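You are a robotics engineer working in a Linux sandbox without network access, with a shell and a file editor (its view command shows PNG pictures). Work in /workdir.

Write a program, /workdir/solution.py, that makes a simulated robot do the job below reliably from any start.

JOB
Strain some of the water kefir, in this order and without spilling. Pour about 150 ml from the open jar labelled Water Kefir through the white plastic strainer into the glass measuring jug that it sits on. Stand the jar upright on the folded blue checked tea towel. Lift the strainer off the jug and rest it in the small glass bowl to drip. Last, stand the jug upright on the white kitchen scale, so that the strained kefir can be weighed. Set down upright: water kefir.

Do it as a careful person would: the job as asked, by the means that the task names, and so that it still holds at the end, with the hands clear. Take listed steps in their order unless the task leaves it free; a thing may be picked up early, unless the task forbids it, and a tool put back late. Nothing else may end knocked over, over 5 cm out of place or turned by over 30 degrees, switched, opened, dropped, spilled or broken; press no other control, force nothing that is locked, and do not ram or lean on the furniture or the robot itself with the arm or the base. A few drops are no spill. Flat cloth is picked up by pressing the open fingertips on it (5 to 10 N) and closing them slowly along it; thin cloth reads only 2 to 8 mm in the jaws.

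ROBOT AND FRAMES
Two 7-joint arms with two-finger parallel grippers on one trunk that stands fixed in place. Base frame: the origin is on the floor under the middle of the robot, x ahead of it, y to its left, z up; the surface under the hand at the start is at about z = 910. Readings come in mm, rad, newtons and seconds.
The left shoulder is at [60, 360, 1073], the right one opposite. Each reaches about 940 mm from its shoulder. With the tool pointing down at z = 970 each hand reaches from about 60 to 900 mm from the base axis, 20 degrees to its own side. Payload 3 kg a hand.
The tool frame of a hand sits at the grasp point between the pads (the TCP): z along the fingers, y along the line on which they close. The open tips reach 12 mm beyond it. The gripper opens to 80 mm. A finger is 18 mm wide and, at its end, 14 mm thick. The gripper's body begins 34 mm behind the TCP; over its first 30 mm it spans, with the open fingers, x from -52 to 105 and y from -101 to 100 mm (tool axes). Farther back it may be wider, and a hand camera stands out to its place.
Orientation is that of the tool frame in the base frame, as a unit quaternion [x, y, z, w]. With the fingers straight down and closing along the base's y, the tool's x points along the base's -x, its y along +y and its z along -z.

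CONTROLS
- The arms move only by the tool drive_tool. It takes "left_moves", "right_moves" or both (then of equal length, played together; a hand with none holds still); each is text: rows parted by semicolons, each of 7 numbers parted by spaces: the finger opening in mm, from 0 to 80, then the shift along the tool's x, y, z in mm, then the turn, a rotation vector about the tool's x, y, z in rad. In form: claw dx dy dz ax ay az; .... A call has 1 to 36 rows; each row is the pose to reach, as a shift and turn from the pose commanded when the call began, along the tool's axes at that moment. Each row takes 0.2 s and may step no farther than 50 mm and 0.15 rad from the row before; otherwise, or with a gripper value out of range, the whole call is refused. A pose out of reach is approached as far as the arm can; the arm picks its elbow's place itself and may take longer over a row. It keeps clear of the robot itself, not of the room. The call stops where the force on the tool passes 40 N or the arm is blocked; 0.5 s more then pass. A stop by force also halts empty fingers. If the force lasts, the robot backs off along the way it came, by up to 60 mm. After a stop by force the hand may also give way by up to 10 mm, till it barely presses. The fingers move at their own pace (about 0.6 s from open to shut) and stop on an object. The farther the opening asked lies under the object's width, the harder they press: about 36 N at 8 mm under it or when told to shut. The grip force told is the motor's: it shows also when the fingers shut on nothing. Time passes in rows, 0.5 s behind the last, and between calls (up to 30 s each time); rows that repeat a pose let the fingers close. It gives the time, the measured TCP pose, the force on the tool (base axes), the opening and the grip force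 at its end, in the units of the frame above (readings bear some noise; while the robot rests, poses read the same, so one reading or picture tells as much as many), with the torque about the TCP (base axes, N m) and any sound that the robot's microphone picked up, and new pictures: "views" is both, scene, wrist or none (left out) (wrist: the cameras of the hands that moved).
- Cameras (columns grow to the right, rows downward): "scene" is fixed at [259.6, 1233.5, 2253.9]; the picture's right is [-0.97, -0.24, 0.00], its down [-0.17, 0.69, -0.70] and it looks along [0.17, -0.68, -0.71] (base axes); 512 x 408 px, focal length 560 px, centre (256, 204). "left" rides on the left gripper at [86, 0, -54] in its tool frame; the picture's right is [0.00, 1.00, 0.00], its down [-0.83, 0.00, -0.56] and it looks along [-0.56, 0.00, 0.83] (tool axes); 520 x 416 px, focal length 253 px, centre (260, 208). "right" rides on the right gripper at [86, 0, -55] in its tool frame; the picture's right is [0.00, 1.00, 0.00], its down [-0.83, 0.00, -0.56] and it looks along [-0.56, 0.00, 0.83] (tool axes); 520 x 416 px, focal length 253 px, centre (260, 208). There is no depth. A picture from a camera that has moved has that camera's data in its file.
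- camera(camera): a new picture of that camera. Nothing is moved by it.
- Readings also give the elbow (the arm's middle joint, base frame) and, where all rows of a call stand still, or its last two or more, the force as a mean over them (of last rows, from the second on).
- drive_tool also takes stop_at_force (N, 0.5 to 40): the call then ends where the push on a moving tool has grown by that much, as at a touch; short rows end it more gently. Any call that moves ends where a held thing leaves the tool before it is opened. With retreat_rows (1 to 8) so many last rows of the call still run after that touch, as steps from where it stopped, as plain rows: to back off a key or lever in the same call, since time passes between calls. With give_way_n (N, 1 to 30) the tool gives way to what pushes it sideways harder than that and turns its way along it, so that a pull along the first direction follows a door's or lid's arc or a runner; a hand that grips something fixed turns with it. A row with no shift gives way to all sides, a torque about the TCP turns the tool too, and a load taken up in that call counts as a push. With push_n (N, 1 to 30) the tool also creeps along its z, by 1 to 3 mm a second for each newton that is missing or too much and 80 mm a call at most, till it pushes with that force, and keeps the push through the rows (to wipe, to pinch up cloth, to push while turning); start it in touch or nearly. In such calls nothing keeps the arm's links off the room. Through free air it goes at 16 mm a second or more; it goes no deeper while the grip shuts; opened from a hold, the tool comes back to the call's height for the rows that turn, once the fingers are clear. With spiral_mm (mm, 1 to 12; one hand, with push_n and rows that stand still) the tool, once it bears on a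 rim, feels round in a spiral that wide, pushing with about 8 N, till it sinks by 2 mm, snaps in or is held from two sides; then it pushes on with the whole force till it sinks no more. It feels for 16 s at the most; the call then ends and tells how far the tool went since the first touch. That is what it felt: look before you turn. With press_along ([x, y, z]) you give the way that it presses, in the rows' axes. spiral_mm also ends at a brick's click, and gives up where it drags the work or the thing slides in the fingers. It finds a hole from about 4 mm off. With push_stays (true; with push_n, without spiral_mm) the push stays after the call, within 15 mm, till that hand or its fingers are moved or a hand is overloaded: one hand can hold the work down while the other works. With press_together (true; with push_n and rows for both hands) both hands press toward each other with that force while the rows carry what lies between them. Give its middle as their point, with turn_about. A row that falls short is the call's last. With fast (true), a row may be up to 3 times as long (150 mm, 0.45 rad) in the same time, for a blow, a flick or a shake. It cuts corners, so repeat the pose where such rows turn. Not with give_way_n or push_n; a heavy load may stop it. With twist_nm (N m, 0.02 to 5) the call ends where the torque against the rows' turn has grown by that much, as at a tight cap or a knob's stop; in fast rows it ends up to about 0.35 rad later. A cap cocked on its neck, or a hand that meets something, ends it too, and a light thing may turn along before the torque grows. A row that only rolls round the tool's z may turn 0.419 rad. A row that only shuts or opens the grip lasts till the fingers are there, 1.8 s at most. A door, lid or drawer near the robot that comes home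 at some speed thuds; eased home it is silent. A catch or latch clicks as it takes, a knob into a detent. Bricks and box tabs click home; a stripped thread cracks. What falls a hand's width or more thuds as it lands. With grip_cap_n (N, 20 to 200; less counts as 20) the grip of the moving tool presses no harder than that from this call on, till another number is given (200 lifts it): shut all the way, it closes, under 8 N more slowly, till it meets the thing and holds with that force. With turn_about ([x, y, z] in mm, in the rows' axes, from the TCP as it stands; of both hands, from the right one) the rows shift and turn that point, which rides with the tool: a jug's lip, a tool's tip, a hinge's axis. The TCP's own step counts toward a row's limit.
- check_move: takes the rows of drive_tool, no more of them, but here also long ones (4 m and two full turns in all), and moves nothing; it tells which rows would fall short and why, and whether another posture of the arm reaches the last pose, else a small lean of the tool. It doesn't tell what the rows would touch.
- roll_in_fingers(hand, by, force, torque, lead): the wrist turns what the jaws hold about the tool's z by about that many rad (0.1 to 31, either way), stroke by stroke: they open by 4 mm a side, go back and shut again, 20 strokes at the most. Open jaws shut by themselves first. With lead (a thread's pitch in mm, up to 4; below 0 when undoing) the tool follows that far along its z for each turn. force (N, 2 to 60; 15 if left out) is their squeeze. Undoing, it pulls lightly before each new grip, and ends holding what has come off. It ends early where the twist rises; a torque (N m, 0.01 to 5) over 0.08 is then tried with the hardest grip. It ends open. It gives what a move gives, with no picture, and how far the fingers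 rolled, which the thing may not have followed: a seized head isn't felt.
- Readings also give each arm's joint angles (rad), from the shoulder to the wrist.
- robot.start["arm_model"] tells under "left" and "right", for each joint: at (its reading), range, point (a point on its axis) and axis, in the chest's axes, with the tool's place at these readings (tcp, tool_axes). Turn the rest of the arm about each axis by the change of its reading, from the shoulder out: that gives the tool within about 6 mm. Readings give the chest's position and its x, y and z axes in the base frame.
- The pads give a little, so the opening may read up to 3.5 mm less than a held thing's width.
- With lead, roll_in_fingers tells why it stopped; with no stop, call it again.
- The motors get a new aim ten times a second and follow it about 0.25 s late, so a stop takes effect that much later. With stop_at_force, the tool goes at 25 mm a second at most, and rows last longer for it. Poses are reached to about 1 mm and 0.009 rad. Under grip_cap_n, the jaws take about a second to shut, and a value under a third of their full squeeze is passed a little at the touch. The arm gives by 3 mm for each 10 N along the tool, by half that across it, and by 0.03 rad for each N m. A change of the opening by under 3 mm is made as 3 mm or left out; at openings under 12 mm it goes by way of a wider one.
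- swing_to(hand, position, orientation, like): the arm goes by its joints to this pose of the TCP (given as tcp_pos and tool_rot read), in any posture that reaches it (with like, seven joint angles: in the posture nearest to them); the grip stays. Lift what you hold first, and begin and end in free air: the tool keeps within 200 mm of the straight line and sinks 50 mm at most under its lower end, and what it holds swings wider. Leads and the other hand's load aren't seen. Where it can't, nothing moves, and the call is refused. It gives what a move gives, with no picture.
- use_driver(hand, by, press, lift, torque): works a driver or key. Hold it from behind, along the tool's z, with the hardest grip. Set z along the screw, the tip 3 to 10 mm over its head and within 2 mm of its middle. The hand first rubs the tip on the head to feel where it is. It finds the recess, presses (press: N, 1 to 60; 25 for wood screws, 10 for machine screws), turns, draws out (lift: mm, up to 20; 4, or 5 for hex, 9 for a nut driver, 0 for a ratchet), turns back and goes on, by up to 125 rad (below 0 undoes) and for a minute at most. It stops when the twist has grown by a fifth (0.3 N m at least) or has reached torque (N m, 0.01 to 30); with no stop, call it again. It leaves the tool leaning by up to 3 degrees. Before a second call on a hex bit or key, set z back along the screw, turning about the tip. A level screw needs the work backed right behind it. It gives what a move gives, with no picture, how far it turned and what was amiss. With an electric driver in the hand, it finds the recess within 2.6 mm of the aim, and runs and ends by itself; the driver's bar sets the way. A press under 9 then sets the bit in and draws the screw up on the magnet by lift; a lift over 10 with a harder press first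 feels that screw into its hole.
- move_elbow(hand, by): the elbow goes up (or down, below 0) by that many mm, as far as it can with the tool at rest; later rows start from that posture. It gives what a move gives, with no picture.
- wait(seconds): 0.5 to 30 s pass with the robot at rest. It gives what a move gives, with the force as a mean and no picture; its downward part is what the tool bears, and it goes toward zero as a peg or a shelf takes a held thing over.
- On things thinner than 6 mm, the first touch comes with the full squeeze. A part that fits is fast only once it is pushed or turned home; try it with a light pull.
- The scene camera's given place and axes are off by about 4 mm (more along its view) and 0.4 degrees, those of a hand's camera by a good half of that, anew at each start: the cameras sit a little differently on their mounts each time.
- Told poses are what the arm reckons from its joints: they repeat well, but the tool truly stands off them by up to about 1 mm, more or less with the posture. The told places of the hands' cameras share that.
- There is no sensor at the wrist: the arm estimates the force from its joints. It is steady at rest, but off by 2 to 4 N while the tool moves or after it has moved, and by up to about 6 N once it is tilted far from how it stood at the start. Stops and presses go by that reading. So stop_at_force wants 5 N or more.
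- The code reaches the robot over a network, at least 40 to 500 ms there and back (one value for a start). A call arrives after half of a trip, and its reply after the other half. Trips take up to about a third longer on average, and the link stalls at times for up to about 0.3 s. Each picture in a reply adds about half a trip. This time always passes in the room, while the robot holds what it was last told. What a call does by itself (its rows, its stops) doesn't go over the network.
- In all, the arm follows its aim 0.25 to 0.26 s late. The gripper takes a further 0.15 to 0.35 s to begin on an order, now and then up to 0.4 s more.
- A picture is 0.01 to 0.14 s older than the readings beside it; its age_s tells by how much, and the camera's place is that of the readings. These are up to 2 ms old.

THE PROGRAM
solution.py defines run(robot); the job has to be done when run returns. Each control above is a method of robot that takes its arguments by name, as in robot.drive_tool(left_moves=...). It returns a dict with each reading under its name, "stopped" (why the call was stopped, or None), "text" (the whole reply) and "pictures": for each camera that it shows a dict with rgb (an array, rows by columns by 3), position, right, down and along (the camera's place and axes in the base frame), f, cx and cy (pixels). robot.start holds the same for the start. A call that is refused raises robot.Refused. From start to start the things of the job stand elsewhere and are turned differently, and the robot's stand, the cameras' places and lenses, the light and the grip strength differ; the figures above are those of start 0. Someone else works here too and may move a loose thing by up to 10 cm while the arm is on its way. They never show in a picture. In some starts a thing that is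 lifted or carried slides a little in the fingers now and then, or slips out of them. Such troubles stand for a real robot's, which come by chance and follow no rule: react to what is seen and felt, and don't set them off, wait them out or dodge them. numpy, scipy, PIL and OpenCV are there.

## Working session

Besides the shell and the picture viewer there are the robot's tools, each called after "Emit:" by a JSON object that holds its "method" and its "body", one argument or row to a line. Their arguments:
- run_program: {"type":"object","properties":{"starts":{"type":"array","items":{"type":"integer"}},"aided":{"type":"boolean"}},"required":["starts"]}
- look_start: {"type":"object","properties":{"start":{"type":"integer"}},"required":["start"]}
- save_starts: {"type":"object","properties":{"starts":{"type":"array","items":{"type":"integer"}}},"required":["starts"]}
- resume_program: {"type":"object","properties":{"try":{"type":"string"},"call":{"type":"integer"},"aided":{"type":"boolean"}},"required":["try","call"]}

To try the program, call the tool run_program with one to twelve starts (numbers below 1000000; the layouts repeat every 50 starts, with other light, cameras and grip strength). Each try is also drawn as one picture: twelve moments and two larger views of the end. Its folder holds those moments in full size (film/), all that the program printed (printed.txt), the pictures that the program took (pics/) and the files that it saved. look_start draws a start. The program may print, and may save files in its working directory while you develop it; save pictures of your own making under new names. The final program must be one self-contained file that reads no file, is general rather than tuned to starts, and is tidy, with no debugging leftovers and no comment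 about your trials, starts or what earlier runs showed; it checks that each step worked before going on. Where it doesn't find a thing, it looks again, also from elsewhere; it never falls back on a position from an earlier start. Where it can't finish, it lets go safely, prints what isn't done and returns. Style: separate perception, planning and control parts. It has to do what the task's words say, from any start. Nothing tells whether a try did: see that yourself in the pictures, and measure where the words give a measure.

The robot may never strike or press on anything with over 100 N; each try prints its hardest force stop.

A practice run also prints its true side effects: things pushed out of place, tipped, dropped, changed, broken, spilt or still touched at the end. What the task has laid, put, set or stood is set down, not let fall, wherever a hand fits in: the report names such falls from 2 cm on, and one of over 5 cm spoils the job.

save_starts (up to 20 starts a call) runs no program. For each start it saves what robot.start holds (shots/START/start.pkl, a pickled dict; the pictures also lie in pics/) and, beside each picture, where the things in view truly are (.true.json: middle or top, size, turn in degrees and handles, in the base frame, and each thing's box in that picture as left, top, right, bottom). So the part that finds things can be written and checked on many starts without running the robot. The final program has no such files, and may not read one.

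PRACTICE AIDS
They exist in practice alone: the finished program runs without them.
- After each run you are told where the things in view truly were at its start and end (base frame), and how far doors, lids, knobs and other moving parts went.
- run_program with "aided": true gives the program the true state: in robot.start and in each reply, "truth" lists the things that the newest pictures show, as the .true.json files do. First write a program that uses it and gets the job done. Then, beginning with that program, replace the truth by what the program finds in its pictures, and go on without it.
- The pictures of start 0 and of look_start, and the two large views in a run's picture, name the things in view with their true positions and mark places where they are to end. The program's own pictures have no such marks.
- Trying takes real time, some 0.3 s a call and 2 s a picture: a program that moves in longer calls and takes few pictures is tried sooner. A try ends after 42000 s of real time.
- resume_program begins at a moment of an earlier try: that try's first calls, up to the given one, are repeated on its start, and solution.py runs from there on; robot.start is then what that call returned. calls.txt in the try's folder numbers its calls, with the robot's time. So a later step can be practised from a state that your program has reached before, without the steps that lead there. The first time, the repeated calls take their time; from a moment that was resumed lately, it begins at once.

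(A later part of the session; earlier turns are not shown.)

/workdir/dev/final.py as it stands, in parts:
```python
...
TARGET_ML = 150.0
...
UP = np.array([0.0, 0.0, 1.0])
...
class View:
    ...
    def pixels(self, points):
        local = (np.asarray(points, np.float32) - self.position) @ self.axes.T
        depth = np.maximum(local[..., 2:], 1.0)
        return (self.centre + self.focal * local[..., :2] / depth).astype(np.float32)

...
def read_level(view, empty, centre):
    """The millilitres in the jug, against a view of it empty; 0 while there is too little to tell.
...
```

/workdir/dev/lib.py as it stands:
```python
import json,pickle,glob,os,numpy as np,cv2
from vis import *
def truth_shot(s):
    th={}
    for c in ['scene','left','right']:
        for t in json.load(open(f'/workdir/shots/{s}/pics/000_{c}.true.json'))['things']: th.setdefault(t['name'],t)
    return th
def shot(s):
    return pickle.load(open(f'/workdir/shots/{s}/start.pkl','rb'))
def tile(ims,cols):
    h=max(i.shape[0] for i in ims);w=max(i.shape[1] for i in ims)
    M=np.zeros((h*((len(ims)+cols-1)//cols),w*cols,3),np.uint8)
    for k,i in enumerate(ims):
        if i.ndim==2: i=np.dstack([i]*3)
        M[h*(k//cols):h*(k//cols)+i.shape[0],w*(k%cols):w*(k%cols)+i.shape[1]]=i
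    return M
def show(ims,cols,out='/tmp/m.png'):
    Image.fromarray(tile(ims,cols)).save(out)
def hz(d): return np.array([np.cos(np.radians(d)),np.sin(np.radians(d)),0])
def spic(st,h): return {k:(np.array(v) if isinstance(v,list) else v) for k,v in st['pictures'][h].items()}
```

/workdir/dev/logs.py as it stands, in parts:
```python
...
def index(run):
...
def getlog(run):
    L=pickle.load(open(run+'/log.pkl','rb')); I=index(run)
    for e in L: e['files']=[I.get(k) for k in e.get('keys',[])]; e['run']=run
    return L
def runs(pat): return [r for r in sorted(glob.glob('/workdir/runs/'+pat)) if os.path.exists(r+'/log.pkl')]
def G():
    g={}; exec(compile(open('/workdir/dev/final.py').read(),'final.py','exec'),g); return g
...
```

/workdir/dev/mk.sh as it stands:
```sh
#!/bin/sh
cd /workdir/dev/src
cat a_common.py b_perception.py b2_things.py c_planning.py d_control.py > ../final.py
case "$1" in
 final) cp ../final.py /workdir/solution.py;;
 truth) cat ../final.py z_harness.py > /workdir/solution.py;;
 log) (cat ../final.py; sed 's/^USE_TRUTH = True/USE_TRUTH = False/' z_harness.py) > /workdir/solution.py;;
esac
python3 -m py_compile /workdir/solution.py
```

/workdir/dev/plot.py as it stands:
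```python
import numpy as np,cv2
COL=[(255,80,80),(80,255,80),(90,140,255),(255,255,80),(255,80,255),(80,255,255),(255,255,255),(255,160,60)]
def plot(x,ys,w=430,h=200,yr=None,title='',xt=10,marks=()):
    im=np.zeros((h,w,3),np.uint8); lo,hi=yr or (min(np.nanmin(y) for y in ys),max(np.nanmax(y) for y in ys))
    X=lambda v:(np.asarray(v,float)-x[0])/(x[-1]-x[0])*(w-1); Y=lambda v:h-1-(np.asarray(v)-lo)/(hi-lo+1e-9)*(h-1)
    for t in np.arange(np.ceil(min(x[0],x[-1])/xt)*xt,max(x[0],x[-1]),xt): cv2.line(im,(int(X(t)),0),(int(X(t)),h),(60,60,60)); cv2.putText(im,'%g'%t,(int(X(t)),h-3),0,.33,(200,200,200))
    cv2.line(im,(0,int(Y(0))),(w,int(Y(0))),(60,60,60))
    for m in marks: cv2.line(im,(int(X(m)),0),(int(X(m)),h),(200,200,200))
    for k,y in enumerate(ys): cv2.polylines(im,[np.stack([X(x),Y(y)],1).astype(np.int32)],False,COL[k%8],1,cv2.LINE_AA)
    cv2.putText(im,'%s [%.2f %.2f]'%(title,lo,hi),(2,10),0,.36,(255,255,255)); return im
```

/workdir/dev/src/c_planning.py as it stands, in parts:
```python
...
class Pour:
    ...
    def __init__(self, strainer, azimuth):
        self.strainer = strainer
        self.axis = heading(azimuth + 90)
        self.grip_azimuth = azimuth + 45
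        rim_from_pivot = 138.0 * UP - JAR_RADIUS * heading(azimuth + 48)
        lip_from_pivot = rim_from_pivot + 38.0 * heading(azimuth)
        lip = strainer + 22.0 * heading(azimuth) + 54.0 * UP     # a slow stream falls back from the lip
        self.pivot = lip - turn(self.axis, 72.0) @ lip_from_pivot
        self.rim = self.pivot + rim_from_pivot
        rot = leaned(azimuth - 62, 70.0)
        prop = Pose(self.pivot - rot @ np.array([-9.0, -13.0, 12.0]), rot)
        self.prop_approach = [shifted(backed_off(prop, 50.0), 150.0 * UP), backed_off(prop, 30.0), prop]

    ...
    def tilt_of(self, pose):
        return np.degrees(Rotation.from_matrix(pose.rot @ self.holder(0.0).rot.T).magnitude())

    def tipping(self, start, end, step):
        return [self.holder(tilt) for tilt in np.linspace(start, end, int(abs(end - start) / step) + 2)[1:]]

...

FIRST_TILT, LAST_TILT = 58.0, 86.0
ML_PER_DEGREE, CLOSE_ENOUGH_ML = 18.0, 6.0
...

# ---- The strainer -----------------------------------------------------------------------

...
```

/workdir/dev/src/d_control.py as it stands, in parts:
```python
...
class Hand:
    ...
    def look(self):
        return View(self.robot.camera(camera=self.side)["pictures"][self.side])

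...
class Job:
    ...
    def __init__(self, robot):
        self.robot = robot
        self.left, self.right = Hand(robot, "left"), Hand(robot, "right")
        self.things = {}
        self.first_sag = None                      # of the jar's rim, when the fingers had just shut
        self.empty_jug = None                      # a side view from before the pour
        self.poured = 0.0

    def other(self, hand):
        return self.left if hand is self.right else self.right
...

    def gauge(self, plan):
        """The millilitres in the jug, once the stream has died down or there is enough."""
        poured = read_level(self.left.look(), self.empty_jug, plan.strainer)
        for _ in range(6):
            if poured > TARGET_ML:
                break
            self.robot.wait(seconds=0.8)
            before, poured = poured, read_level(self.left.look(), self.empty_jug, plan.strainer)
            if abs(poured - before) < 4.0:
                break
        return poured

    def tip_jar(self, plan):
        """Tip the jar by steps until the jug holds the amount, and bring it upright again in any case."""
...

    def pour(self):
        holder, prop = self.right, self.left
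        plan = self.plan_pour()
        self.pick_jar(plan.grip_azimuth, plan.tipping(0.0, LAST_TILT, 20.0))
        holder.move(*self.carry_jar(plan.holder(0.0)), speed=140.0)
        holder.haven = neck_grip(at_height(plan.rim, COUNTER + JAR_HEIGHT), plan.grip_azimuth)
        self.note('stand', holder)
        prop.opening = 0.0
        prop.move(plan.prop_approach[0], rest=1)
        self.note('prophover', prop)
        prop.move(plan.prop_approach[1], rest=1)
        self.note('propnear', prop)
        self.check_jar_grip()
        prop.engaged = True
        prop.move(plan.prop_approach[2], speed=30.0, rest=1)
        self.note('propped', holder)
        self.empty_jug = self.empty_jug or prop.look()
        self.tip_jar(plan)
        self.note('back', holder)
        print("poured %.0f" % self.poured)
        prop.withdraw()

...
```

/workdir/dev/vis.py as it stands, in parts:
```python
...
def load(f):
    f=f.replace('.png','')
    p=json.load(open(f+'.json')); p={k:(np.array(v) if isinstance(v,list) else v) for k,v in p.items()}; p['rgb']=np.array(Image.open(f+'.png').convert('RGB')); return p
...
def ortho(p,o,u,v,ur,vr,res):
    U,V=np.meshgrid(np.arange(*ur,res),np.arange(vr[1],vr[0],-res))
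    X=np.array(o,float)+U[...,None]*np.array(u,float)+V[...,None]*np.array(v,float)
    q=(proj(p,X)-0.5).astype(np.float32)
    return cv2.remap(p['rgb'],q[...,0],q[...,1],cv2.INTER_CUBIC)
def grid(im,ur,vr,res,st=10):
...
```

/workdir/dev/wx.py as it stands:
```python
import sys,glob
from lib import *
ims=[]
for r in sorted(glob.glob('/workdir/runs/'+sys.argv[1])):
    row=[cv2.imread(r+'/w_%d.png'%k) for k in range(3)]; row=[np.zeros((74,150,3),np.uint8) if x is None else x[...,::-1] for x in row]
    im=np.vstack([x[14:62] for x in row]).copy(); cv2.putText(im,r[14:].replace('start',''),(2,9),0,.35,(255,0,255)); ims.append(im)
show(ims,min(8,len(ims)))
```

Emit:
{"method": "run_program", "body": {
  "starts": [0,3,7,24],
  "aided": true
}}

```text
start 0: the program ran to its end; ended at 295 s after 189 calls; force stops 0; side effects: spilled 6 ml or g; something was spilt; picture: runs/017_start0/film.png
truly, at the start (base frame, mm): water kefir jar middle [536.0, 91.0, 994.0], turned 87.0 degrees; glass measuring jug middle [708.0, 14.0, 958.0], turned 60.0 degrees; folded tea towel middle [376.0, -338.0, 918.0], turned 136.0 degrees; white plastic strainer middle [741.0, -35.0, 996.0], turned -40.0 degrees; small glass bowl middle [727.0, 345.0, 939.0], turned 108.0 degrees; kitchen scale pan top [370.0, 278.0, 928.0], turned 0.0 degrees; cotton string middle [692.0, -175.0, 911.0]; kitchen scale tare button middle [425.0, 174.0, 929.0], slid to -0.0 (shut 0.0, open 2.0); kitchen scale middle [370.0, 260.0, 919.0], turned 0.0 degrees; muslin jar cover middle [630.0, -340.0, 910.0], its own corners [[535.0, -278.0, 910.0], [568.0, -435.0, 910.0], [725.0, -402.0, 910.0], [692.0, -245.0, 910.0]], 100% lying open; white jar lid middle [890.0, 360.0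, 1073.0], turned -82.0 degrees
truly, at the end (base frame, mm): water kefir jar middle [378.0, -339.0, 1011.0], turned 163.0 degrees; glass measuring jug middle [373.0, 293.0, 976.0], turned 56.0 degrees; folded tea towel middle [376.0, -338.0, 918.0], turned 136.0 degrees; white plastic strainer middle [694.0, 306.0, 958.0], turned -130.0 degrees; small glass bowl middle [727.0, 345.0, 939.0], turned 108.0 degrees; kitchen scale pan top [370.0, 278.0, 928.0], turned 0.0 degrees; kitchen scale tare button middle [425.0, 174.0, 929.0], slid to -0.0 (shut 0.0, open 2.0); kitchen scale middle [370.0, 260.0, 919.0], turned 0.0 degrees; dial middle [560.0, 640.0, 958.0], turned to 0.0 degrees (shut 0.0, open 355.0); kitchen timer middle [560.0, 640.0, 927.0], turned -80.0 degrees
truly, parts that move: kitchen scale tare button slides from 0 (shut) to 2 (open) mm: -0 at the start, -0 to -0 on the way, -0 at the end; dial turns from 0 (shut) to 355 (open) degrees: 0 at the start, 0 to 0 on the way, 0 at the end; top left unit drawer slides from 0 (shut) to 475 (open) mm: 0 at the start, 0 to 0 on the way, 0 at the end; kettle switch turns from 0 (shut) to 14 (open) degrees: 0 at the start, 0 to 0 on the way, 0 at the end; kettle lid turns from 0 (shut) to 82 (open) degrees: -0 at the start, -0 to -0 on the way, -0 at the end
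(22, 54, 'slow')
poured 151
Setback: the right hand was held up: out of reach

start 3: the program ran to its end; ended at 269 s after 154 calls; force stops 0; side effects: none; picture: runs/017_start3/film.png
truly, at the start (base frame, mm): water kefir jar middle [563.0, 189.0, 994.0], turned -93.0 degrees; glass measuring jug middle [708.0, 14.0, 958.0], turned 60.0 degrees; folded tea towel middle [315.0, -265.0, 918.0], turned 28.0 degrees; white plastic strainer middle [741.0, -35.0, 996.0], turned -40.0 degrees; small glass bowl middle [578.0, 407.0, 939.0], turned 176.0 degrees; kitchen scale pan top [370.0, 278.0, 928.0], turned 0.0 degrees; kitchen scale middle [370.0, 260.0, 919.0], turned 0.0 degrees; kitchen scale tare button middle [425.0, 174.0, 929.0], slid to -0.0 (shut 0.0, open 2.0); dial middle [560.0, 640.0, 958.0], turned to 0.0 degrees (shut 0.0, open 355.0)
truly, at the end (base frame, mm): water kefir jar middle [318.0, -266.0, 1011.0], turned -23.0 degrees; glass measuring jug middle [377.0, 295.0, 976.0], turned 60.0 degrees; folded tea towel middle [315.0, -265.0, 918.0], turned 28.0 degrees; white plastic strainer middle [595.0, 358.0, 958.0], turned -72.0 degrees; small glass bowl middle [578.0, 407.0, 939.0], turned 176.0 degrees; kitchen scale pan top [370.0, 278.0, 928.0], turned 0.0 degrees; kitchen scale tare button middle [425.0, 174.0, 929.0], slid to -0.0 (shut 0.0, open 2.0); kitchen scale middle [370.0, 260.0, 919.0], turned 0.0 degrees; dial middle [560.0, 640.0, 958.0], turned to 0.0 degrees (shut 0.0, open 355.0); kitchen timer middle [560.0, 640.0, 927.0], turned -80.0 degrees
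truly, parts that move: kitchen scale tare button slides from 0 (shut) to 2 (open) mm: -0 at the start, -0 to -0 on the way, -0 at the end; dial turns from 0 (shut) to 355 (open) degrees: 0 at the start, 0 to 0 on the way, 0 at the end; kettle switch turns from 0 (shut) to 14 (open) degrees: 0 at the start, 0 to 0 on the way, 0 at the end; kettle lid turns from 0 (shut) to 82 (open) degrees: -0 at the start, -0 to -0 on the way, -0 at the end
(22, 54, (2.4, 90))
76.40000000000003 0/16.4 0/17.6 0/18.9 0/20.2 0/21.8 90/23.3
poured 95
Setback: the right hand was held up: out of reach

start 7: the program ran to its end; ended at 347 s after 202 calls; force stops 0; side effects: spilled 6 ml or g; something was spilt; picture: runs/017_start7/film.png
truly, at the start (base frame, mm): water kefir jar middle [584.0, 209.0, 994.0], turned 149.0 degrees; glass measuring jug middle [708.0, 14.0, 958.0], turned 60.0 degrees; folded tea towel middle [366.0, -360.0, 918.0], turned 48.0 degrees; white plastic strainer middle [741.0, -35.0, 996.0], turned -40.0 degrees; small glass bowl middle [665.0, 427.0, 939.0], turned 90.0 degrees; kitchen scale pan top [370.0, 278.0, 928.0], turned 0.0 degrees; cotton string middle [692.0, -175.0, 911.0]; muslin jar cover middle [630.0, -340.0, 910.0], its own corners [[535.0, -278.0, 910.0], [568.0, -435.0, 910.0], [725.0, -402.0, 910.0], [692.0, -245.0, 910.0]], 100% lying open; kitchen scale tare button middle [425.0, 174.0, 929.0], slid to -0.0 (shut 0.0, open 2.0); kitchen scale middle [370.0, 260.0, 919.0], turned 0.0 degrees; white jar lid middle [890.0, 360.0, 1073.0], turned -82.0 degrees
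truly, at the end (base frame, mm): water kefir jar middle [377.0, -366.0, 1011.0], turned 128.0 degrees; glass measuring jug middle [374.0, 295.0, 976.0], turned 60.0 degrees; folded tea towel middle [366.0, -360.0, 918.0], turned 48.0 degrees; white plastic strainer middle [630.0, 385.0, 964.0], turned -130.0 degrees; small glass bowl middle [665.0, 427.0, 939.0], turned 90.0 degrees; kitchen scale pan top [370.0, 278.0, 928.0], turned 0.0 degrees; kitchen scale tare button middle [425.0, 174.0, 929.0], slid to -0.0 (shut 0.0, open 2.0); kitchen scale middle [370.0, 260.0, 919.0], turned 0.0 degrees; dial middle [560.0, 640.0, 958.0], turned to 0.0 degrees (shut 0.0, open 355.0); kitchen timer middle [560.0, 640.0, 927.0], turned -80.0 degrees
truly, parts that move: kitchen scale tare button slides from 0 (shut) to 2 (open) mm: -0 at the start, -0 to -0 on the way, -0 at the end; dial turns from 0 (shut) to 355 (open) degrees: 0 at the start, 0 to 0 on the way, 0 at the end; kettle switch turns from 0 (shut) to 14 (open) degrees: 0 at the start, 0 to 0 on the way, 0 at the end; kettle lid turns from 0 (shut) to 82 (open) degrees: -0 at the start, -0 to -0 on the way, -0 at the end
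(8, 48, 'slow')
Setback: the jar slipped out of the fingers
poured 154
Setback: the right hand was held up: out of reach

start 24: the program ran to its end; ended at 277 s after 182 calls; force stops 0; side effects: none; picture: runs/017_start24/film.png
truly, at the start (base frame, mm): water kefir jar middle [420.0, 64.0, 994.0], turned 146.0 degrees; glass measuring jug middle [658.0, 64.0, 958.0], turned 60.0 degrees; folded tea towel middle [325.0, -168.0, 918.0], turned 61.0 degrees; white plastic strainer middle [691.0, 15.0, 996.0], turned -40.0 degrees; small glass bowl middle [648.0, 373.0, 939.0], turned 79.0 degrees; kitchen scale pan top [320.0, 328.0, 928.0], turned 0.0 degrees; cotton string middle [642.0, -124.0, 911.0]; white jar lid middle [840.0, 410.0, 1073.0], turned -82.0 degrees; dial middle [510.0, 690.0, 958.0], turned to 0.0 degrees (shut 0.0, open 355.0); muslin jar cover middle [580.0, -290.0, 910.0], its own corners [[485.0, -228.0, 910.0], [518.0, -385.0, 910.0], [675.0, -352.0, 910.0], [642.0, -195.0, 910.0]], 100% lying open; kettle lid middle [721.0, 755.0, 1125.0], turned to -0.0 degrees (shut 0.0, open 82.0); kitchen scale middle [320.0, 310.0, 919.0], turned 0.0 degrees; kitchen timer middle [510.0, 690.0, 927.0], turned -80.0 degrees; kitchen scale tare button middle [375.0, 224.0, 929.0], slid to -0.0 (shut 0.0, open 2.0); kettle switch middle [623.0, 703.0, 948.0], turned to 0.0 degrees (shut 0.0, open 14.0)
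truly, at the end (base frame, mm): water kefir jar middle [331.0, -166.0, 1011.0], turned 176.0 degrees; glass measuring jug middle [325.0, 345.0, 976.0], turned 60.0 degrees; folded tea towel middle [325.0, -169.0, 918.0], turned 61.0 degrees; white plastic strainer middle [615.0, 335.0, 958.0], turned -130.0 degrees; small glass bowl middle [648.0, 373.0, 939.0], turned 80.0 degrees; kitchen scale pan top [320.0, 328.0, 928.0], turned 0.0 degrees; kitchen scale tare button middle [375.0, 224.0, 929.0], slid to -0.0 (shut 0.0, open 2.0); kitchen scale middle [320.0, 310.0, 919.0], turned 0.0 degrees; dial middle [510.0, 690.0, 958.0], turned to 0.0 degrees (shut 0.0, open 355.0); kitchen timer middle [510.0, 690.0, 927.0], turned -80.0 degrees
truly, parts that move: dial turns from 0 (shut) to 355 (open) degrees: 0 at the start, 0 to 0 on the way, 0 at the end; kettle lid turns from 0 (shut) to 82 (open) degrees: -0 at the start, -0 to -0 on the way, -0 at the end; kitchen scale tare button slides from 0 (shut) to 2 (open) mm: -0 at the start, -0 to -0 on the way, -0 at the end; kettle switch turns from 0 (shut) to 14 (open) degrees: 0 at the start, 0 to 0 on the way, 0 at the end
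(22, 46, 'slow')
poured 146
```

```bash
cd /workdir/dev; python3 wx.py '017*'
```

```text
(no output)
```

View /tmp/m.png

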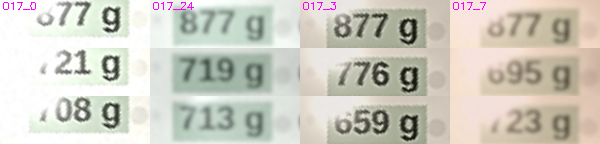

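```bash
cd /workdir/dev; grep -n -B1 -A9 -m1 'wait' ../runs/016_start3/calls.txt | cut -c1-120; ls -l --time-style=full-iso ../runs/017_start{0,3,7,24}/{film.png,w_0.png} | cut -c30-; python3 -c "
from logs import *
from lib import *
ims=[]
for r,ks in (('017_start3',(-4,-3,-2)),('015_start12',(-6,-5,-4))):
    L=[e for e in getlog('/workdir/runs/'+r) if e['call']=='level']
    for k in ks:
        e=L[k]; p=load(e['files'][0]); c=e['centre']; u=-hz(-36)
        ims.append(grid(ortho(p,c,u,[0,0,1],(-60,70),(-40,70),.33),(-60,70),(-40,70),.33))
show(ims,3)"
```

```text
68-68 80.8 s camera
69:69 82.4 s wait
70-70 82.5 s camera
71-71 83.7 s drive_tool
72-72 83.8 s camera
73-73 85.4 s wait
74-74 85.5 s camera
75-75 86.7 s drive_tool
76-76 86.8 s camera
77-77 88.4 s wait
78-78 88.5 s camera
496 1970-01-01 00:00:00.000000000 +0000 ../runs/017_start0/film.png
895 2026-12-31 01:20:15.234167094 +0000 ../runs/017_start0/w_0.png
502 1970-01-01 00:00:00.000000000 +0000 ../runs/017_start24/film.png
295 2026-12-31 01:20:17.934579543 +0000 ../runs/017_start24/w_0.png
525 1970-01-01 00:00:00.000000000 +0000 ../runs/017_start3/film.png
838 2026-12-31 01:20:18.469679501 +0000 ../runs/017_start3/w_0.png
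436 1970-01-01 00:00:00.000000000 +0000 ../runs/017_start7/film.png
942 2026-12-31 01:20:20.752581471 +0000 ../runs/017_start7/w_0.png
```

View /tmp/m.png

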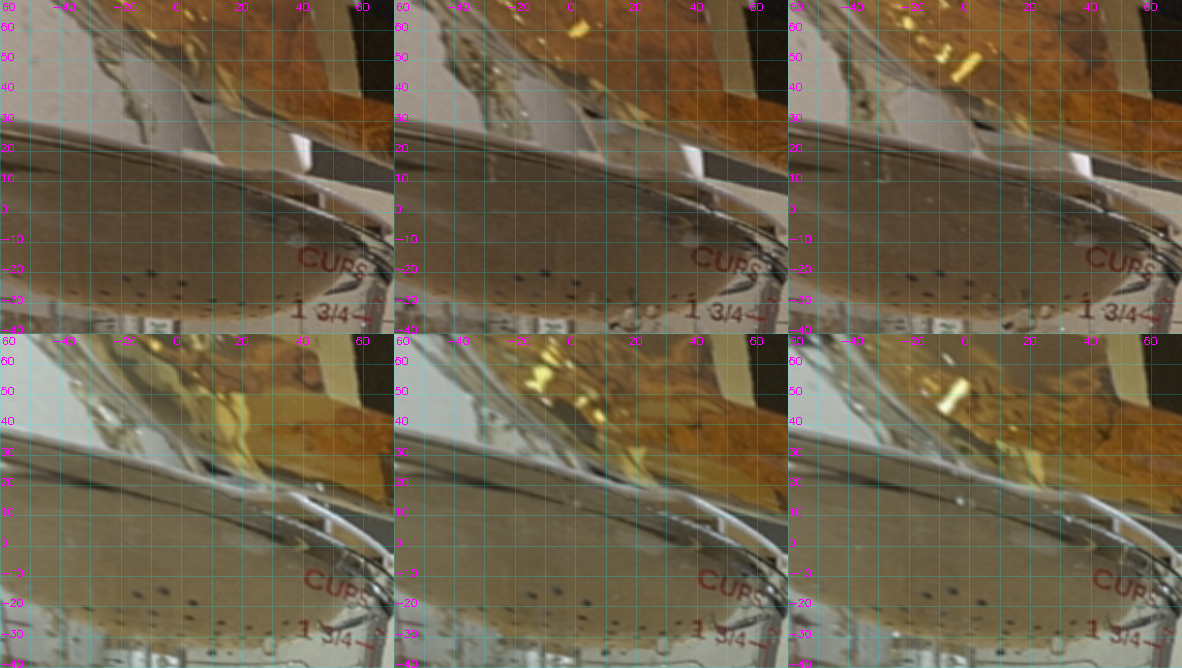

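```bash
cd /workdir/dev; ls -l --time-style=full-iso ../runs/017_start{0,3,7,24}/w_[12].png ../runs/016*/log.pkl ../runs/015*/log.pkl| awk '{print substr($7,1,8),$9}' | sed 's/..\/runs\///' | tr '\n' ' '; echo
cat > fit.py <<'EOF'
from logs import *
from scipy.optimize import least_squares
from scipy.spatial.transform import Rotation as Rot
g=G()
FINAL={'016_start10':154+4,'016_start11':157+4,'016_start17':147+4,'016_start2':146+8,'016_start24':159+4,'016_start3':157+4,'016_start5':160+8,'016_start7':158+4,'015_start0':131+2,'015_start1':148+4,'015_start12':176+3,'017_start0':156,'017_start24':158,'017_start3':101}
D=[]
for n,fin in FINAL.items():
    r='/workdir/runs/'+n; L=[e for e in getlog(r) if e['call']=='level']
    tilt=[np.degrees(np.arccos((e['hand'][1]@np.array([-.7071,0,-.7071]))[2])) for e in L]
    ml=[g['read_level'](g['View'](load(e['files'][0])),g['View'](load(e['files'][1])),e['centre']) for e in L] if n<'016' else [e['res'] for e in L]
    calls=[(float(l.split()[1]),l.split()[3]) for l in open(r+'/calls.txt') if l[0].isdigit()]
    T=[L[0]['t']];TH=[tilt[0]]
    for i in range(1,len(L)):
        if abs(tilt[i]-tilt[i-1])>.05:
            te=max(t for t,c in calls if c=='drive_tool' and t<=L[i]['t']+.06); d=tilt[i]-tilt[i-1]
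            if d>0: rows=2 if n<'017_start3' or n>'017_start3' else 2; dur=.2 if n[:3]!='015' and n!='017_start3' else .4; t1=te-.5-(.2 if n!='017_start3' else 0)
            else: k=int(-d/(4 if n=='017_start3' else 3))+1; dur=.2*k; t1=te-.5-(1.6 if tilt[i]>50 else 0)
            T+=[t1-dur+.25,t1+.25]; TH+=[tilt[i-1],tilt[i]]
    D.append((n,np.array(T),np.array(TH),np.array([e['t'] for e in L]),np.array(ml),fin))
def sim(T,TH,th0,k,c,p,end):
    ts=np.arange(T[0],end,.05); th=np.interp(ts,T,TH); V=0;out=[]
    for a in th:
        E=k*(a-th0)-V
        if E>0: V+=.05*c*(E/40)**p
        out.append(V)
    return ts,np.array(out)
def res(x):
    k,c,p,lag,b=x[:5]; R=[]
    for (n,T,TH,t,ml,fin),th0 in zip(D,x[5:]):
        ts,V=sim(T,TH,th0,k,c,p,t[-1]+1); m=ml>0; R+=list(np.interp(t[m]-lag,ts,V)-ml[m]-b)+[3*(V[-1]-fin)]
    return np.array(R)
if __name__=='__main__':
    s=least_squares(res,[18,10,2,.2,3]+[68]*len(D),loss='soft_l1',f_scale=4); print(np.round(s.x,2),np.median(np.abs(s.fun)))
    for (n,T,TH,t,ml,fin),th0 in zip(D,s.x[5:]):
        ts,V=sim(T,TH,th0,*s.x[:3],t[-1]+1); print(n,round(V[-1]),fin,np.round(np.interp(t[ml>0]-s.x[3],ts,V)-ml[ml>0]-s.x[4]).astype(int))
EOF
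python3 fit.py
```

```text
22:42:38 015_start0/log.pkl 22:54:04 015_start1/log.pkl 22:51:11 015_start12/log.pkl 00:53:03 016_start10/log.pkl 00:48:18 016_start11/log.pkl 00:52:18 016_start17/log.pkl 00:59:20 016_start2/log.pkl 00:43:59 016_start24/log.pkl 00:46:30 016_start3/log.pkl 01:07:18 016_start5/log.pkl 00:49:35 016_start7/log.pkl 02:06:27 017_start0/w_1.png 02:11:47 017_start0/w_2.png 02:07:55 017_start24/w_1.png 02:14:05 017_start24/w_2.png 02:07:31 017_start3/w_1.png 02:37:26 017_start3/w_2.png 02:12:18 017_start7/w_1.png 02:17:50 017_start7/w_2.png 
[21.73  8.89  2.09  0.09  5.92 69.51 69.92 66.88 70.97 69.   67.4  68.09
 68.44 68.19 67.17 70.36 67.75 68.63 68.96] 2.8905549916082682
016_start10 158 158 [ 2  3 -1 -1 -4 -2 -1  1 -1 -2  2]
016_start11 162 161 [ 1 -5  4 -1 -5 -3 -4 -2 -2  3 -1  2  2]
016_start17 152 151 [-33   2   4   3  -3  -2  -1   3  -5   0  -8]
016_start2 154 154 [-8  0 14 -2  4  2 -3 -5 -5 -4 -3 -3  6  3 -1 -1  8  8]
016_start24 161 163 [-15   1   1   6  -4   4   7   6   6  -2]
016_start3 163 161 [ -3 -21   5   1  -5  -1   3  -8   0  -4   1   2  -4]
016_start5 164 168 [-2 -2  0  5  7 -2  4  2  3  3 -3  5]
016_start7 160 162 [-4 -1  1 -1  6 -1  1  1  2  4 -5  7  7]
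015_start0 133 133 [ 11  -5 -12]
015_start1 154 152 [  5 -44  -7  -1  -4   1   0  -2]
015_start12 177 179 [ 4 12  8  1  2 -5]
017_start0 157 156 [-2 -2  3 11 -3 -3 -6 -2  0  2  0  1  0]
017_start24 155 158 [ 4  2  5  0  1  4  1  0 -1  1  1 -3 -4 -4  5  4]
017_start3 101 101 [-18   0]
```

```bash
cd /workdir/dev; python3 - <<'EOF'
p='src/c_planning.py'; s=open(p).read()
old=s[s.index('FIRST_TILT, LAST_TILT'):s.index('# ---- The strainer')]
s=s.replace(old,'''# A trickle clings to the glass and splashes, so the jar is either pouring briskly or not at all.
FIRST_TILT, LAST_TILT, TILT_STEP, TILT_BACK = 56.0, 86.0, 2.4, 8.0
ML_PER_DEGREE, BRISK_ML_PER_SECOND, CLOSE_ENOUGH_ML = 21.0, 25.0, 9.0
WEIR = 0.0055                                      # the flow, over the square of what stands above the lip
ROW_SECONDS = 0.2


def outflow(tilts, brim):
    """The millilitres that these tilts, one a row, pour from a jar that runs over at the tilt `brim`."""
    poured = 0.0
    for tilt in tilts:
        excess = max(ML_PER_DEGREE * (tilt - brim) - poured, 0.0)
        poured += excess - excess / (1.0 + WEIR * excess * ROW_SECONDS)
    return poured


def brim_after(tilts, poured):
    """The tilt at which the jar runs over now that these tilts have poured so much."""
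    return min(np.arange(FIRST_TILT - 20.0, LAST_TILT, 0.05),
               key=lambda brim: abs(outflow(tilts, brim) - poured)) + poured / ML_PER_DEGREE


def dip(start, brim, amount):
    """The tilts, one a row, of a brisk dip of the jar that pours this amount."""
    rows = max(2, int(amount / BRISK_ML_PER_SECOND / ROW_SECONDS))

    def tilts(over):
        first, last = np.minimum(brim + over + np.array([0.0, 0.8 * amount / ML_PER_DEGREE]), LAST_TILT)
        return np.concatenate([np.linspace(start, first, 4)[1:-1], np.linspace(first, last, rows),
                               np.linspace(last, last - TILT_BACK, 4)[1:]])

    return min(map(tilts, np.arange(0.0, 6.0, 0.05)), key=lambda way: abs(outflow(way, brim) - amount))


''')
s=s.replace("54.0 * UP     # a slow stream falls back from the lip","50.0 * UP     # the stream falls back from the lip")
open(p,'w').write(s)
p='src/d_control.py'; s=open(p).read()
old=s[s.index('    def gauge('):s.index('    def pour(self)')]
s=s.replace(old,'''    def level(self, plan):
        return read_level(self.left.look(), self.empty_jug, plan.strainer)

    def calm_level(self, plan):
        readings = []
        for seconds in (1.5, 0.5, 0.5):
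            self.robot.wait(seconds=seconds)
            readings.append(self.level(plan))
        return float(np.median(readings))

    def first_pour(self, plan):
        """Tip the jar on until the level is seen to rise, then back. Returns the tilts, one a row."""
        holder, tilt = self.right, FIRST_TILT
        holder.follow(plan.tipping(0.0, tilt, 3.0))
        times, tilts = [holder.time], [tilt]
        while True:
            enough = self.level(plan) > self.poured + 15.0 or tilt >= LAST_TILT
            goal = tilt - TILT_BACK if enough else min(tilt + TILT_STEP, LAST_TILT)
            holder.follow([plan.holder((tilt + goal) / 2), plan.holder(goal)])
            times += [holder.time - 2 * ROW_SECONDS, holder.time]
            tilts += [tilt, goal]
            tilt = goal
            if enough:
                return np.interp(np.arange(times[0], times[-1] + ROW_SECONDS, ROW_SECONDS), times, tilts)

    def dose(self, plan):
        """Pour a first part, learn from it when the jar runs over, and dip it for the rest."""
        holder = self.right
        try:
            tilts = self.first_pour(plan)
            for dips_left in range(4, -1, -1):
                before, self.poured = self.poured, max(self.poured, self.calm_level(plan))
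                print("calm %.0f peak %.1f" % (self.poured, max(tilts)))
                if self.poured > TARGET_ML - CLOSE_ENOUGH_ML or not dips_left:
                    break
                tilts = dip(tilts[-1], brim_after(tilts, max(self.poured - before, 2.0)), TARGET_ML - self.poured)
                holder.follow([plan.holder(tilt) for tilt in tilts])
        finally:
            holder.follow(plan.tipping(plan.tilt_of(holder.pose), 0.0, 3.0))

''')
s=s.replace("self.tip_jar(plan)","self.dose(plan)").replace('''        print("poured %.0f" % self.poured)\n''','')
open(p,'w').write(s)
EOF
./mk.sh truth; cat > simpour.py <<'EOF'
from logs import *
g=G(); g['print']=lambda *a:None; rng=np.random.default_rng(0)
class W:
    def __init__(s,th0,lat):
        s.th0=th0; s.lat=lat; s.k=rng.uniform(19,24); s.c=rng.uniform(.0045,.0065); s.V=0; s.t=0; s.a=s.aim=0; s.slow=0; s.q=0; s.time=0; s.pose=0; s.n=0; s.bias=rng.normal(0,3); s.qmax=0
    def run(s,T):
        for _ in range(int(round(T/.02))):
            s.a+=(s.aim-s.a)*.02/.2; E=max(s.k*(s.a-s.th0)-s.V,0); s.q=s.c*E*E; s.V+=s.q*.02; s.t+=.02; s.slow+=.02*(.7<s.q<10); s.qmax=max(s.qmax,s.q)
    def net(s): s.run(s.lat/2*rng.uniform(1,1.6)+(rng.random()<.05)*.3)
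    def follow(s,P):
        s.net(); s.th0+=rng.normal(0,.2)*(len(P)>4); s.n+=len(P)>4
        for p in P:
            a=s.aim; s.aim=(a+p)/2; s.run(.1); s.aim=p; s.run(.1)
        s.run(.5); s.time=s.t; s.pose=s.aim; s.net()
    def wait(s,seconds): s.net(); s.run(seconds); s.net()
    def level(s,plan):
        s.net(); v=s.V-.25*s.q; r=0 if v<rng.uniform(38,62) else v+s.bias+rng.normal(0,2+.2*s.q)+(s.q>5 and rng.random()<.1)*30; s.net(); s.net(); s.run(.15); return r
class Pl:
    holder=staticmethod(lambda t:t); tilt_of=staticmethod(lambda p:p); tipping=lambda s,a,b,st:g['Pour'].tipping(s,a,b,st)
for lat in(.04,.25,.5):
    R=[]
    for i in range(150):
        w=W(rng.uniform(57,74),lat); J=g['Job'].__new__(g['Job']); J.right=J.robot=w; J.level=w.level; J.poured=0; fp=J.first_pour; V1=[]
        J.first_pour=lambda p:(fp(p),V1.append(w.V))[0]
        J.dose(Pl()); R.append((V1[0],w.V,w.slow,w.n-2,w.qmax))
    print(lat,*[np.round(np.percentile(c,[0,5,50,95,100]),1) for c in np.array(R).T])
EOF
python3 simpour.py
```

```text
0.04 [ 53.9  63.8  93.8 119.  128.9] [136.2 139.3 150.1 163.1 236.9] [0.6 0.7 1.3 1.8 2.3] [1. 1. 1. 2. 2.] [32.9 36.3 44.8 53.  62.6]
0.25 [ 58.1  67.6  88.8 116.8 140.6] [137.7 141.9 149.7 161.4 167.9] [0.7 1.1 2.1 2.7 3. ] [0. 1. 1. 1. 2.] [28.6 30.4 34.8 39.8 41.7]
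0.5 [ 59.6  68.2  89.  119.1 130.1] [134.5 142.4 148.5 158.4 165.9] [1.5 2.1 3.8 4.9 5.4] [1. 1. 1. 2. 2.] [24.5 25.8 30.3 36.1 40.5]
```

```bash
cd /workdir/dev; python3 - <<'EOF'
p='src/c_planning.py'; s=open(p).read()
s=s.replace("56.0, 86.0, 2.4, 8.0","56.0, 86.0, 2.2, 8.0")
open(p,'w').write(s)
p='src/d_control.py'; s=open(p).read()
old=s[s.index('    def first_pour('):s.index('    def pour(self)')]
s=s.replace(old,'''    def tip_until_seen(self, plan, tilt):
        """Tip the jar on from this tilt until kefir shows in the jug, then back. Returns the tilts, one a row."""
        holder = self.right
        times, tilts = [holder.time], [tilt]
        while True:
            enough = self.level(plan) > 0.0 or tilts[-1] >= LAST_TILT
            goal = tilts[-1] - TILT_BACK if enough else min(tilts[-1] + TILT_STEP, LAST_TILT)
            holder.follow([plan.holder((tilts[-1] + goal) / 2), plan.holder(goal)])
            times += [holder.time - 2 * ROW_SECONDS, holder.time]
            tilts += [tilts[-1], goal]
            if enough:
                return list(np.interp(np.arange(times[0], times[-1] + ROW_SECONDS, ROW_SECONDS), times, tilts))

    def dose(self, plan):
        """Pour a first part, learn from it at which tilt the jar runs over, and dip it for the rest."""
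        holder, tilts = self.right, [FIRST_TILT]
        try:
            holder.follow(plan.tipping(0.0, FIRST_TILT, 3.0))
            for _ in range(6):
                if self.brim is None:
                    tilts += self.tip_until_seen(plan, tilts[-1])
                else:
                    tilts = dip(tilts[-1], self.brim, TARGET_ML - self.poured)
                    holder.follow([plan.holder(tilt) for tilt in tilts])
                gained = max(self.calm_level(plan) - self.poured, 0.0)
                self.poured += gained
                print("calm %.0f peak %.1f" % (self.poured, max(tilts)))
                if self.poured > 0.0:
                    self.brim = brim_after(tilts, max(gained, 2.0))
                if self.poured > TARGET_ML - CLOSE_ENOUGH_ML or max(tilts) >= LAST_TILT:
                    break
        finally:
            holder.follow(plan.tipping(plan.tilt_of(holder.pose), 0.0, 3.0))

''')
s=s.replace('''        self.poured = 0.0
''','''        self.poured = 0.0
        self.brim = None                           # the tilt at which the jar runs over
''')
open(p,'w').write(s)
p='simpour.py'; s=open(p).read()
s=s.replace("fp=J.first_pour","J.brim=None; fp=J.tip_until_seen").replace("J.first_pour=lambda p:(fp(p),","J.tip_until_seen=lambda p,t:(fp(p,t),").replace("range(150)","range(300)")
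open(p,'w').write(s)
EOF
./mk.sh truth; python3 simpour.py; python3 t6.py '016*' | grep -v -e level -e propp -e hover -e lifted| awk '/^016/{printf "\n%s",$0;next} /neck/{printf " N%s",substr($0,index($0,"corr")+4,24);next} /handle/{printf "\n   %s",$0}'
```

```text
0.04 [ 52.5  65.6  90.2 115.7 134.6] [135.2 141.1 149.7 160.5 165.3] [0.6 0.7 1.4 1.8 2.2] [1.  1.  1.  1.1 2. ] [27.1 33.9 40.9 47.3 50.9]
0.25 [ 51.3  65.7  89.6 115.9 129.8] [135.5 140.2 149.3 160.1 170.6] [0.8 1.2 2.2 2.9 3.5] [1. 1. 1. 2. 2.] [25.7 27.7 31.8 37.1 38.9]
0.5 [ 54.2  65.2  89.8 114.8 126.7] [134.5 139.8 148.9 159.3 170.8] [2.  2.6 4.1 5.4 6.2] [1. 1. 1. 2. 2.] [23.9 25.3 30.4 36.9 43.3]

016_start10 N [-3.2 -1.1 -0.2] 0.95 0 N [-2.5 -1.3  0.2] 0.72 0 N [-4.6 -1.4 -1.6] 0.66 0 N [-6.  -2.5 -2.3] 0.68 0 N [-7.9 -4.3 -2.3] 0.66 0
     handle [64.0, 66.0, 60.0, 60.0, 60.0]
016_start11 N [ 0.9 -0.2  1.1] 0.92 0 N [ 2.3 -0.2  2.2] 0.53 0 N [ 4.7 -0.7  2.5] 0.42 0 N [ 4.4 -0.7  2.2] 0.71 0 N [-0.2 -0.7  0.5] 0.93 0 N [-2.1  5.2 -0.5] 0.63 0 N [0.4 5.2 1.5] 0.77 0.16 N [ 7.   3.  -4.8] 0.28 0 N [-1.5  4.   0.2] 0.42 0 N [-0.2 -0.2  0.4] 0.93 0 N [ 1.2 -0.1  1.8] 0.73 0 N [ 2.2 -0.9  1.3] 0.74 0
     handle [66.0, 64.0, 68.0, 62.0, 62.0, 62.0]
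016_start17 N [3.9 0.6 0.9] 0.93 0.16 N [-1.7  1.  -1.6] 0.8 0. N [-2.3  1.2 -1.7] 0.78 0 N [-1.8  0.6 -1.5] 0.77 0 N [11.7  0.3  4.2] 0.79 0
     handle [62.0, 66.0, 62.0, 58.0, 60.0]
016_start2 N [-6.4  0.8  0.9] 0.92 0 N [-4.7  1.3  1.6] 0.62 0 N [-5.4  1.1  0.9] 0.56 0 N [-8.6  1.8 -1. ] 0.38 0 N [-3.3  1.5  1.7] 0.37 0
     handle [66.0, 66.0, 66.0, 62.0, 64.0, 64.0, 218.0, 62.0, 62.0, 58.0, 58.0]
016_start24 N [4.2 1.2 1. ] 0.92 0.16 N [2.4 4.9 1. ] 0.68 0.18 N [2.7 4.9 0.7] 0.62 0.17 N [-0.3  4.5 -0.1] 0.66 0 N [5.8 4.8 1.8] 0.66 0.16
     handle [66.0, 60.0, 58.0, 62.0, 62.0]
016_start3 N [-1.5 -1.3 -0.5] 0.91 0 N [ 0.6 -6.3  0. ] 0.74 0 N [-3.9 -6.6 -1.9] 0.76 0 N [-3.8 -7.  -1.5] 0.67 0 N [ 6.8 -7.3  2.8] 0.49 0
     handle [62.0, 64.0, 60.0, 58.0, 60.0]
016_start5 N [2.6 0.8 1.2] 0.92 0.17 N [5.2 0.9 2.5] 0.83 0.17 N [3.9 0.4 1.5] 0.92 0.16 N [6.7 1.3 2. ] 0.82 0.15 N [-0.3  1.1 -0.6] 0.53 0 N [-4.8  0.6 -2.3] 0.61 0 N [-5.4  6.5 -0.7] 0.35 0
     handle [64.0, 64.0, 66.0, 62.0, 60.0, 60.0]
016_start7 N [ 4.4 -1.8 -0.8] 0.94 0 N [ 8.1 -1.1  0.3] 0.64 0 N [ 6.6 -2.  -0.1] 0.66 0 N [ 7.2 -1.8 -0.3] 0.69 0 N [ 8.  -2.2 -0.1] 0.66 0
     handle [62.0, 60.0, 60.0, 58.0, 58.0]
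```

```bash
cd /workdir/dev; cat > t11.py <<'EOF'
from logs import *
from lib import *
g=G(); V=lambda f:g['View'](load(f)); np.set_printoptions(precision=1,suppress=True)
def mirror(img,cx,near,far):
    cs=np.arange(cx-12,cx+12,.25); x=np.arange(near,far,.5); X=np.arange(img.shape[1])
    sc=[sum(np.abs(np.interp(c-x,X,row)-np.interp(c+x,X,row)).sum() for row in img) for c in cs]
    return cs[np.argmin(sc)]-cx
for r in [x for p in sys.argv[1:] for x in runs(p)]:
    L=getlog(r)
    for i,e in enumerate(L):
        if e['call']=='neck' and e['by']=='pick_jar' and e['truth']:
            c=next((x for x in L[i:] if x.get('what')=='closed'),None)
            if not c or not c['truth']: continue
            v=V(e['files'][0]); f=g['find_neck'](v,e['expected']); o=g['jaws_offset'](v); p,R=e['hand']; A=np.array([np.cross(R[:,1],[0,0,1]),R[:,1]])
            v2=V(c['files'][0]); p2,R2=c['hand']; f2=g['find_neck'](v2,g['rim_in_grip'](g['Pose'](p2,R2)))
            thin=g['blur'](v.light,3)-g['blur'](v.light,.8); rows=v.pixels(np.array([f.pos-[0,0,21],f.pos+[0,0,4]]))[:,1].astype(int)
            mn=mirror(thin[rows[0]:rows[1]],259.5,68,86); mp=mirror(v.light[285:335],259.5,88,110); dn=(f.pos-v.position)@v.axes[2]
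            print(r[14:],'moved',A@(np.array(c['truth']['centre'])-e['truth'][0]),'seat %.1f'%(A[0]@(np.array(c['truth']['centre'])-p2)-1),'arc %.1f off %.1f | mirror %.1f off %.1f | ingrip %.1f'%(A[1]@(f.pos-p),A[1]@o,mn*dn/253.3,-mp*97/253.3,R2[:,1]@(f2.pos-p2)),'track',A@(p-e['cmd'][0]),A@(p2-c['cmd'][0]),c['w'])
EOF
python3 t11.py '016*'
```

```text
016_start10 moved [0. 0.] seat -1.4 arc -0.9 off 0.5 | mirror -0.4 off 0.5 | ingrip -1.8 track [ 1.4 -0.5] [1.4 0.1] 78.5
016_start11 moved [ 4.1 -0.2] seat 3.8 arc 2.5 off -1.5 | mirror 3.5 off -1.5 | ingrip 0.8 track [ 1.1 -1.3] [ 0.3 -0.7] 79.4
016_start11 moved [-0.3 -1. ] seat -1.9 arc 1.8 off -1.5 | mirror 2.6 off -1.5 | ingrip 0.9 track [ 1.5 -1. ] [ 1.6 -0.8] 79.0
016_start11 moved [4. 0.] seat 4.8 arc 2.1 off -1.1 | mirror 3.3 off -1.5 | ingrip 1.1 track [ 0.3 -1.1] [-0.8 -0.7] 79.4
016_start17 moved [ 3.  -0.5] seat 5.0 arc 0.4 off 0.2 | mirror -0.3 off 0.3 | ingrip -0.0 track [-2.1 -0.3] [-2.1 -0.5] 78.4
016_start2 moved [0. 0.] seat 0.1 arc 0.6 off -0.1 | mirror 5.8 off -0.1 | ingrip 1.2 track [-0.9  0.3] [-0.1 -0.5] 78.1
016_start24 moved [4.1 0.4] seat 5.1 arc 1.8 off -1.8 | mirror 0.8 off -1.8 | ingrip 2.9 track [-1.4  1.1] [-1.   0.6] 78.2
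016_start3 moved [ 1.  -0.2] seat -0.8 arc -1.5 off 2.4 | mirror -0.6 off 2.3 | ingrip -3.0 track [ 1.7 -2.3] [ 1.8 -1.8] 79.0
016_start5 moved [4.1 0.3] seat 7.8 arc 1.0 off 0.1 | mirror -0.1 off 0.2 | ingrip 1.1 track [-2.7 -0.4] [-3.7 -1.2] 77.7
016_start5 moved [ 9.  -0.4] seat 9.0 arc 0.2 off 0.1 | mirror -1.1 off 0.1 | ingrip -0.3 track [-0.3  0.1] [0.1 0.2] 78.1
016_start7 moved [ 1.  -0.2] seat 1.9 arc -2.1 off 1.1 | mirror -0.8 off 1.1 | ingrip -1.8 track [-1.2 -0.7] [-0.9  0.4] 78.8
```

```bash
cd /workdir/dev; cat > t12.py <<'EOF'
from logs import *
from lib import *
from plot import plot
g=G(); V=lambda f:g['View'](load(f)); ims=[]
for r in [x for p in sys.argv[1:] for x in runs(p)]:
    e=[e for e in getlog(r) if e['call']=='neck' and e['by']=='pick_jar'][0]
    v=V(e['files'][0]); f=g['find_neck'](v,e['expected']); rows=v.pixels(np.array([f.pos-[0,0,21],f.pos-[0,0,1]]))[:,1].astype(int)
    im=cv2.resize(load(e['files'][0])['rgb'][265:345,150:370],None,fx=1.6,fy=1.6,interpolation=cv2.INTER_CUBIC)
    pr=v.light[rows[0]:rows[1]].mean(0); x=np.arange(60,92)
    ims.append(np.vstack([im,plot(x,[pr[260+x],pr[259-x]],w=352,h=90,title=r[14:],xt=5)]))
show(ims,4)
EOF
python3 t12.py '016*'
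```

```text
(no output)
```

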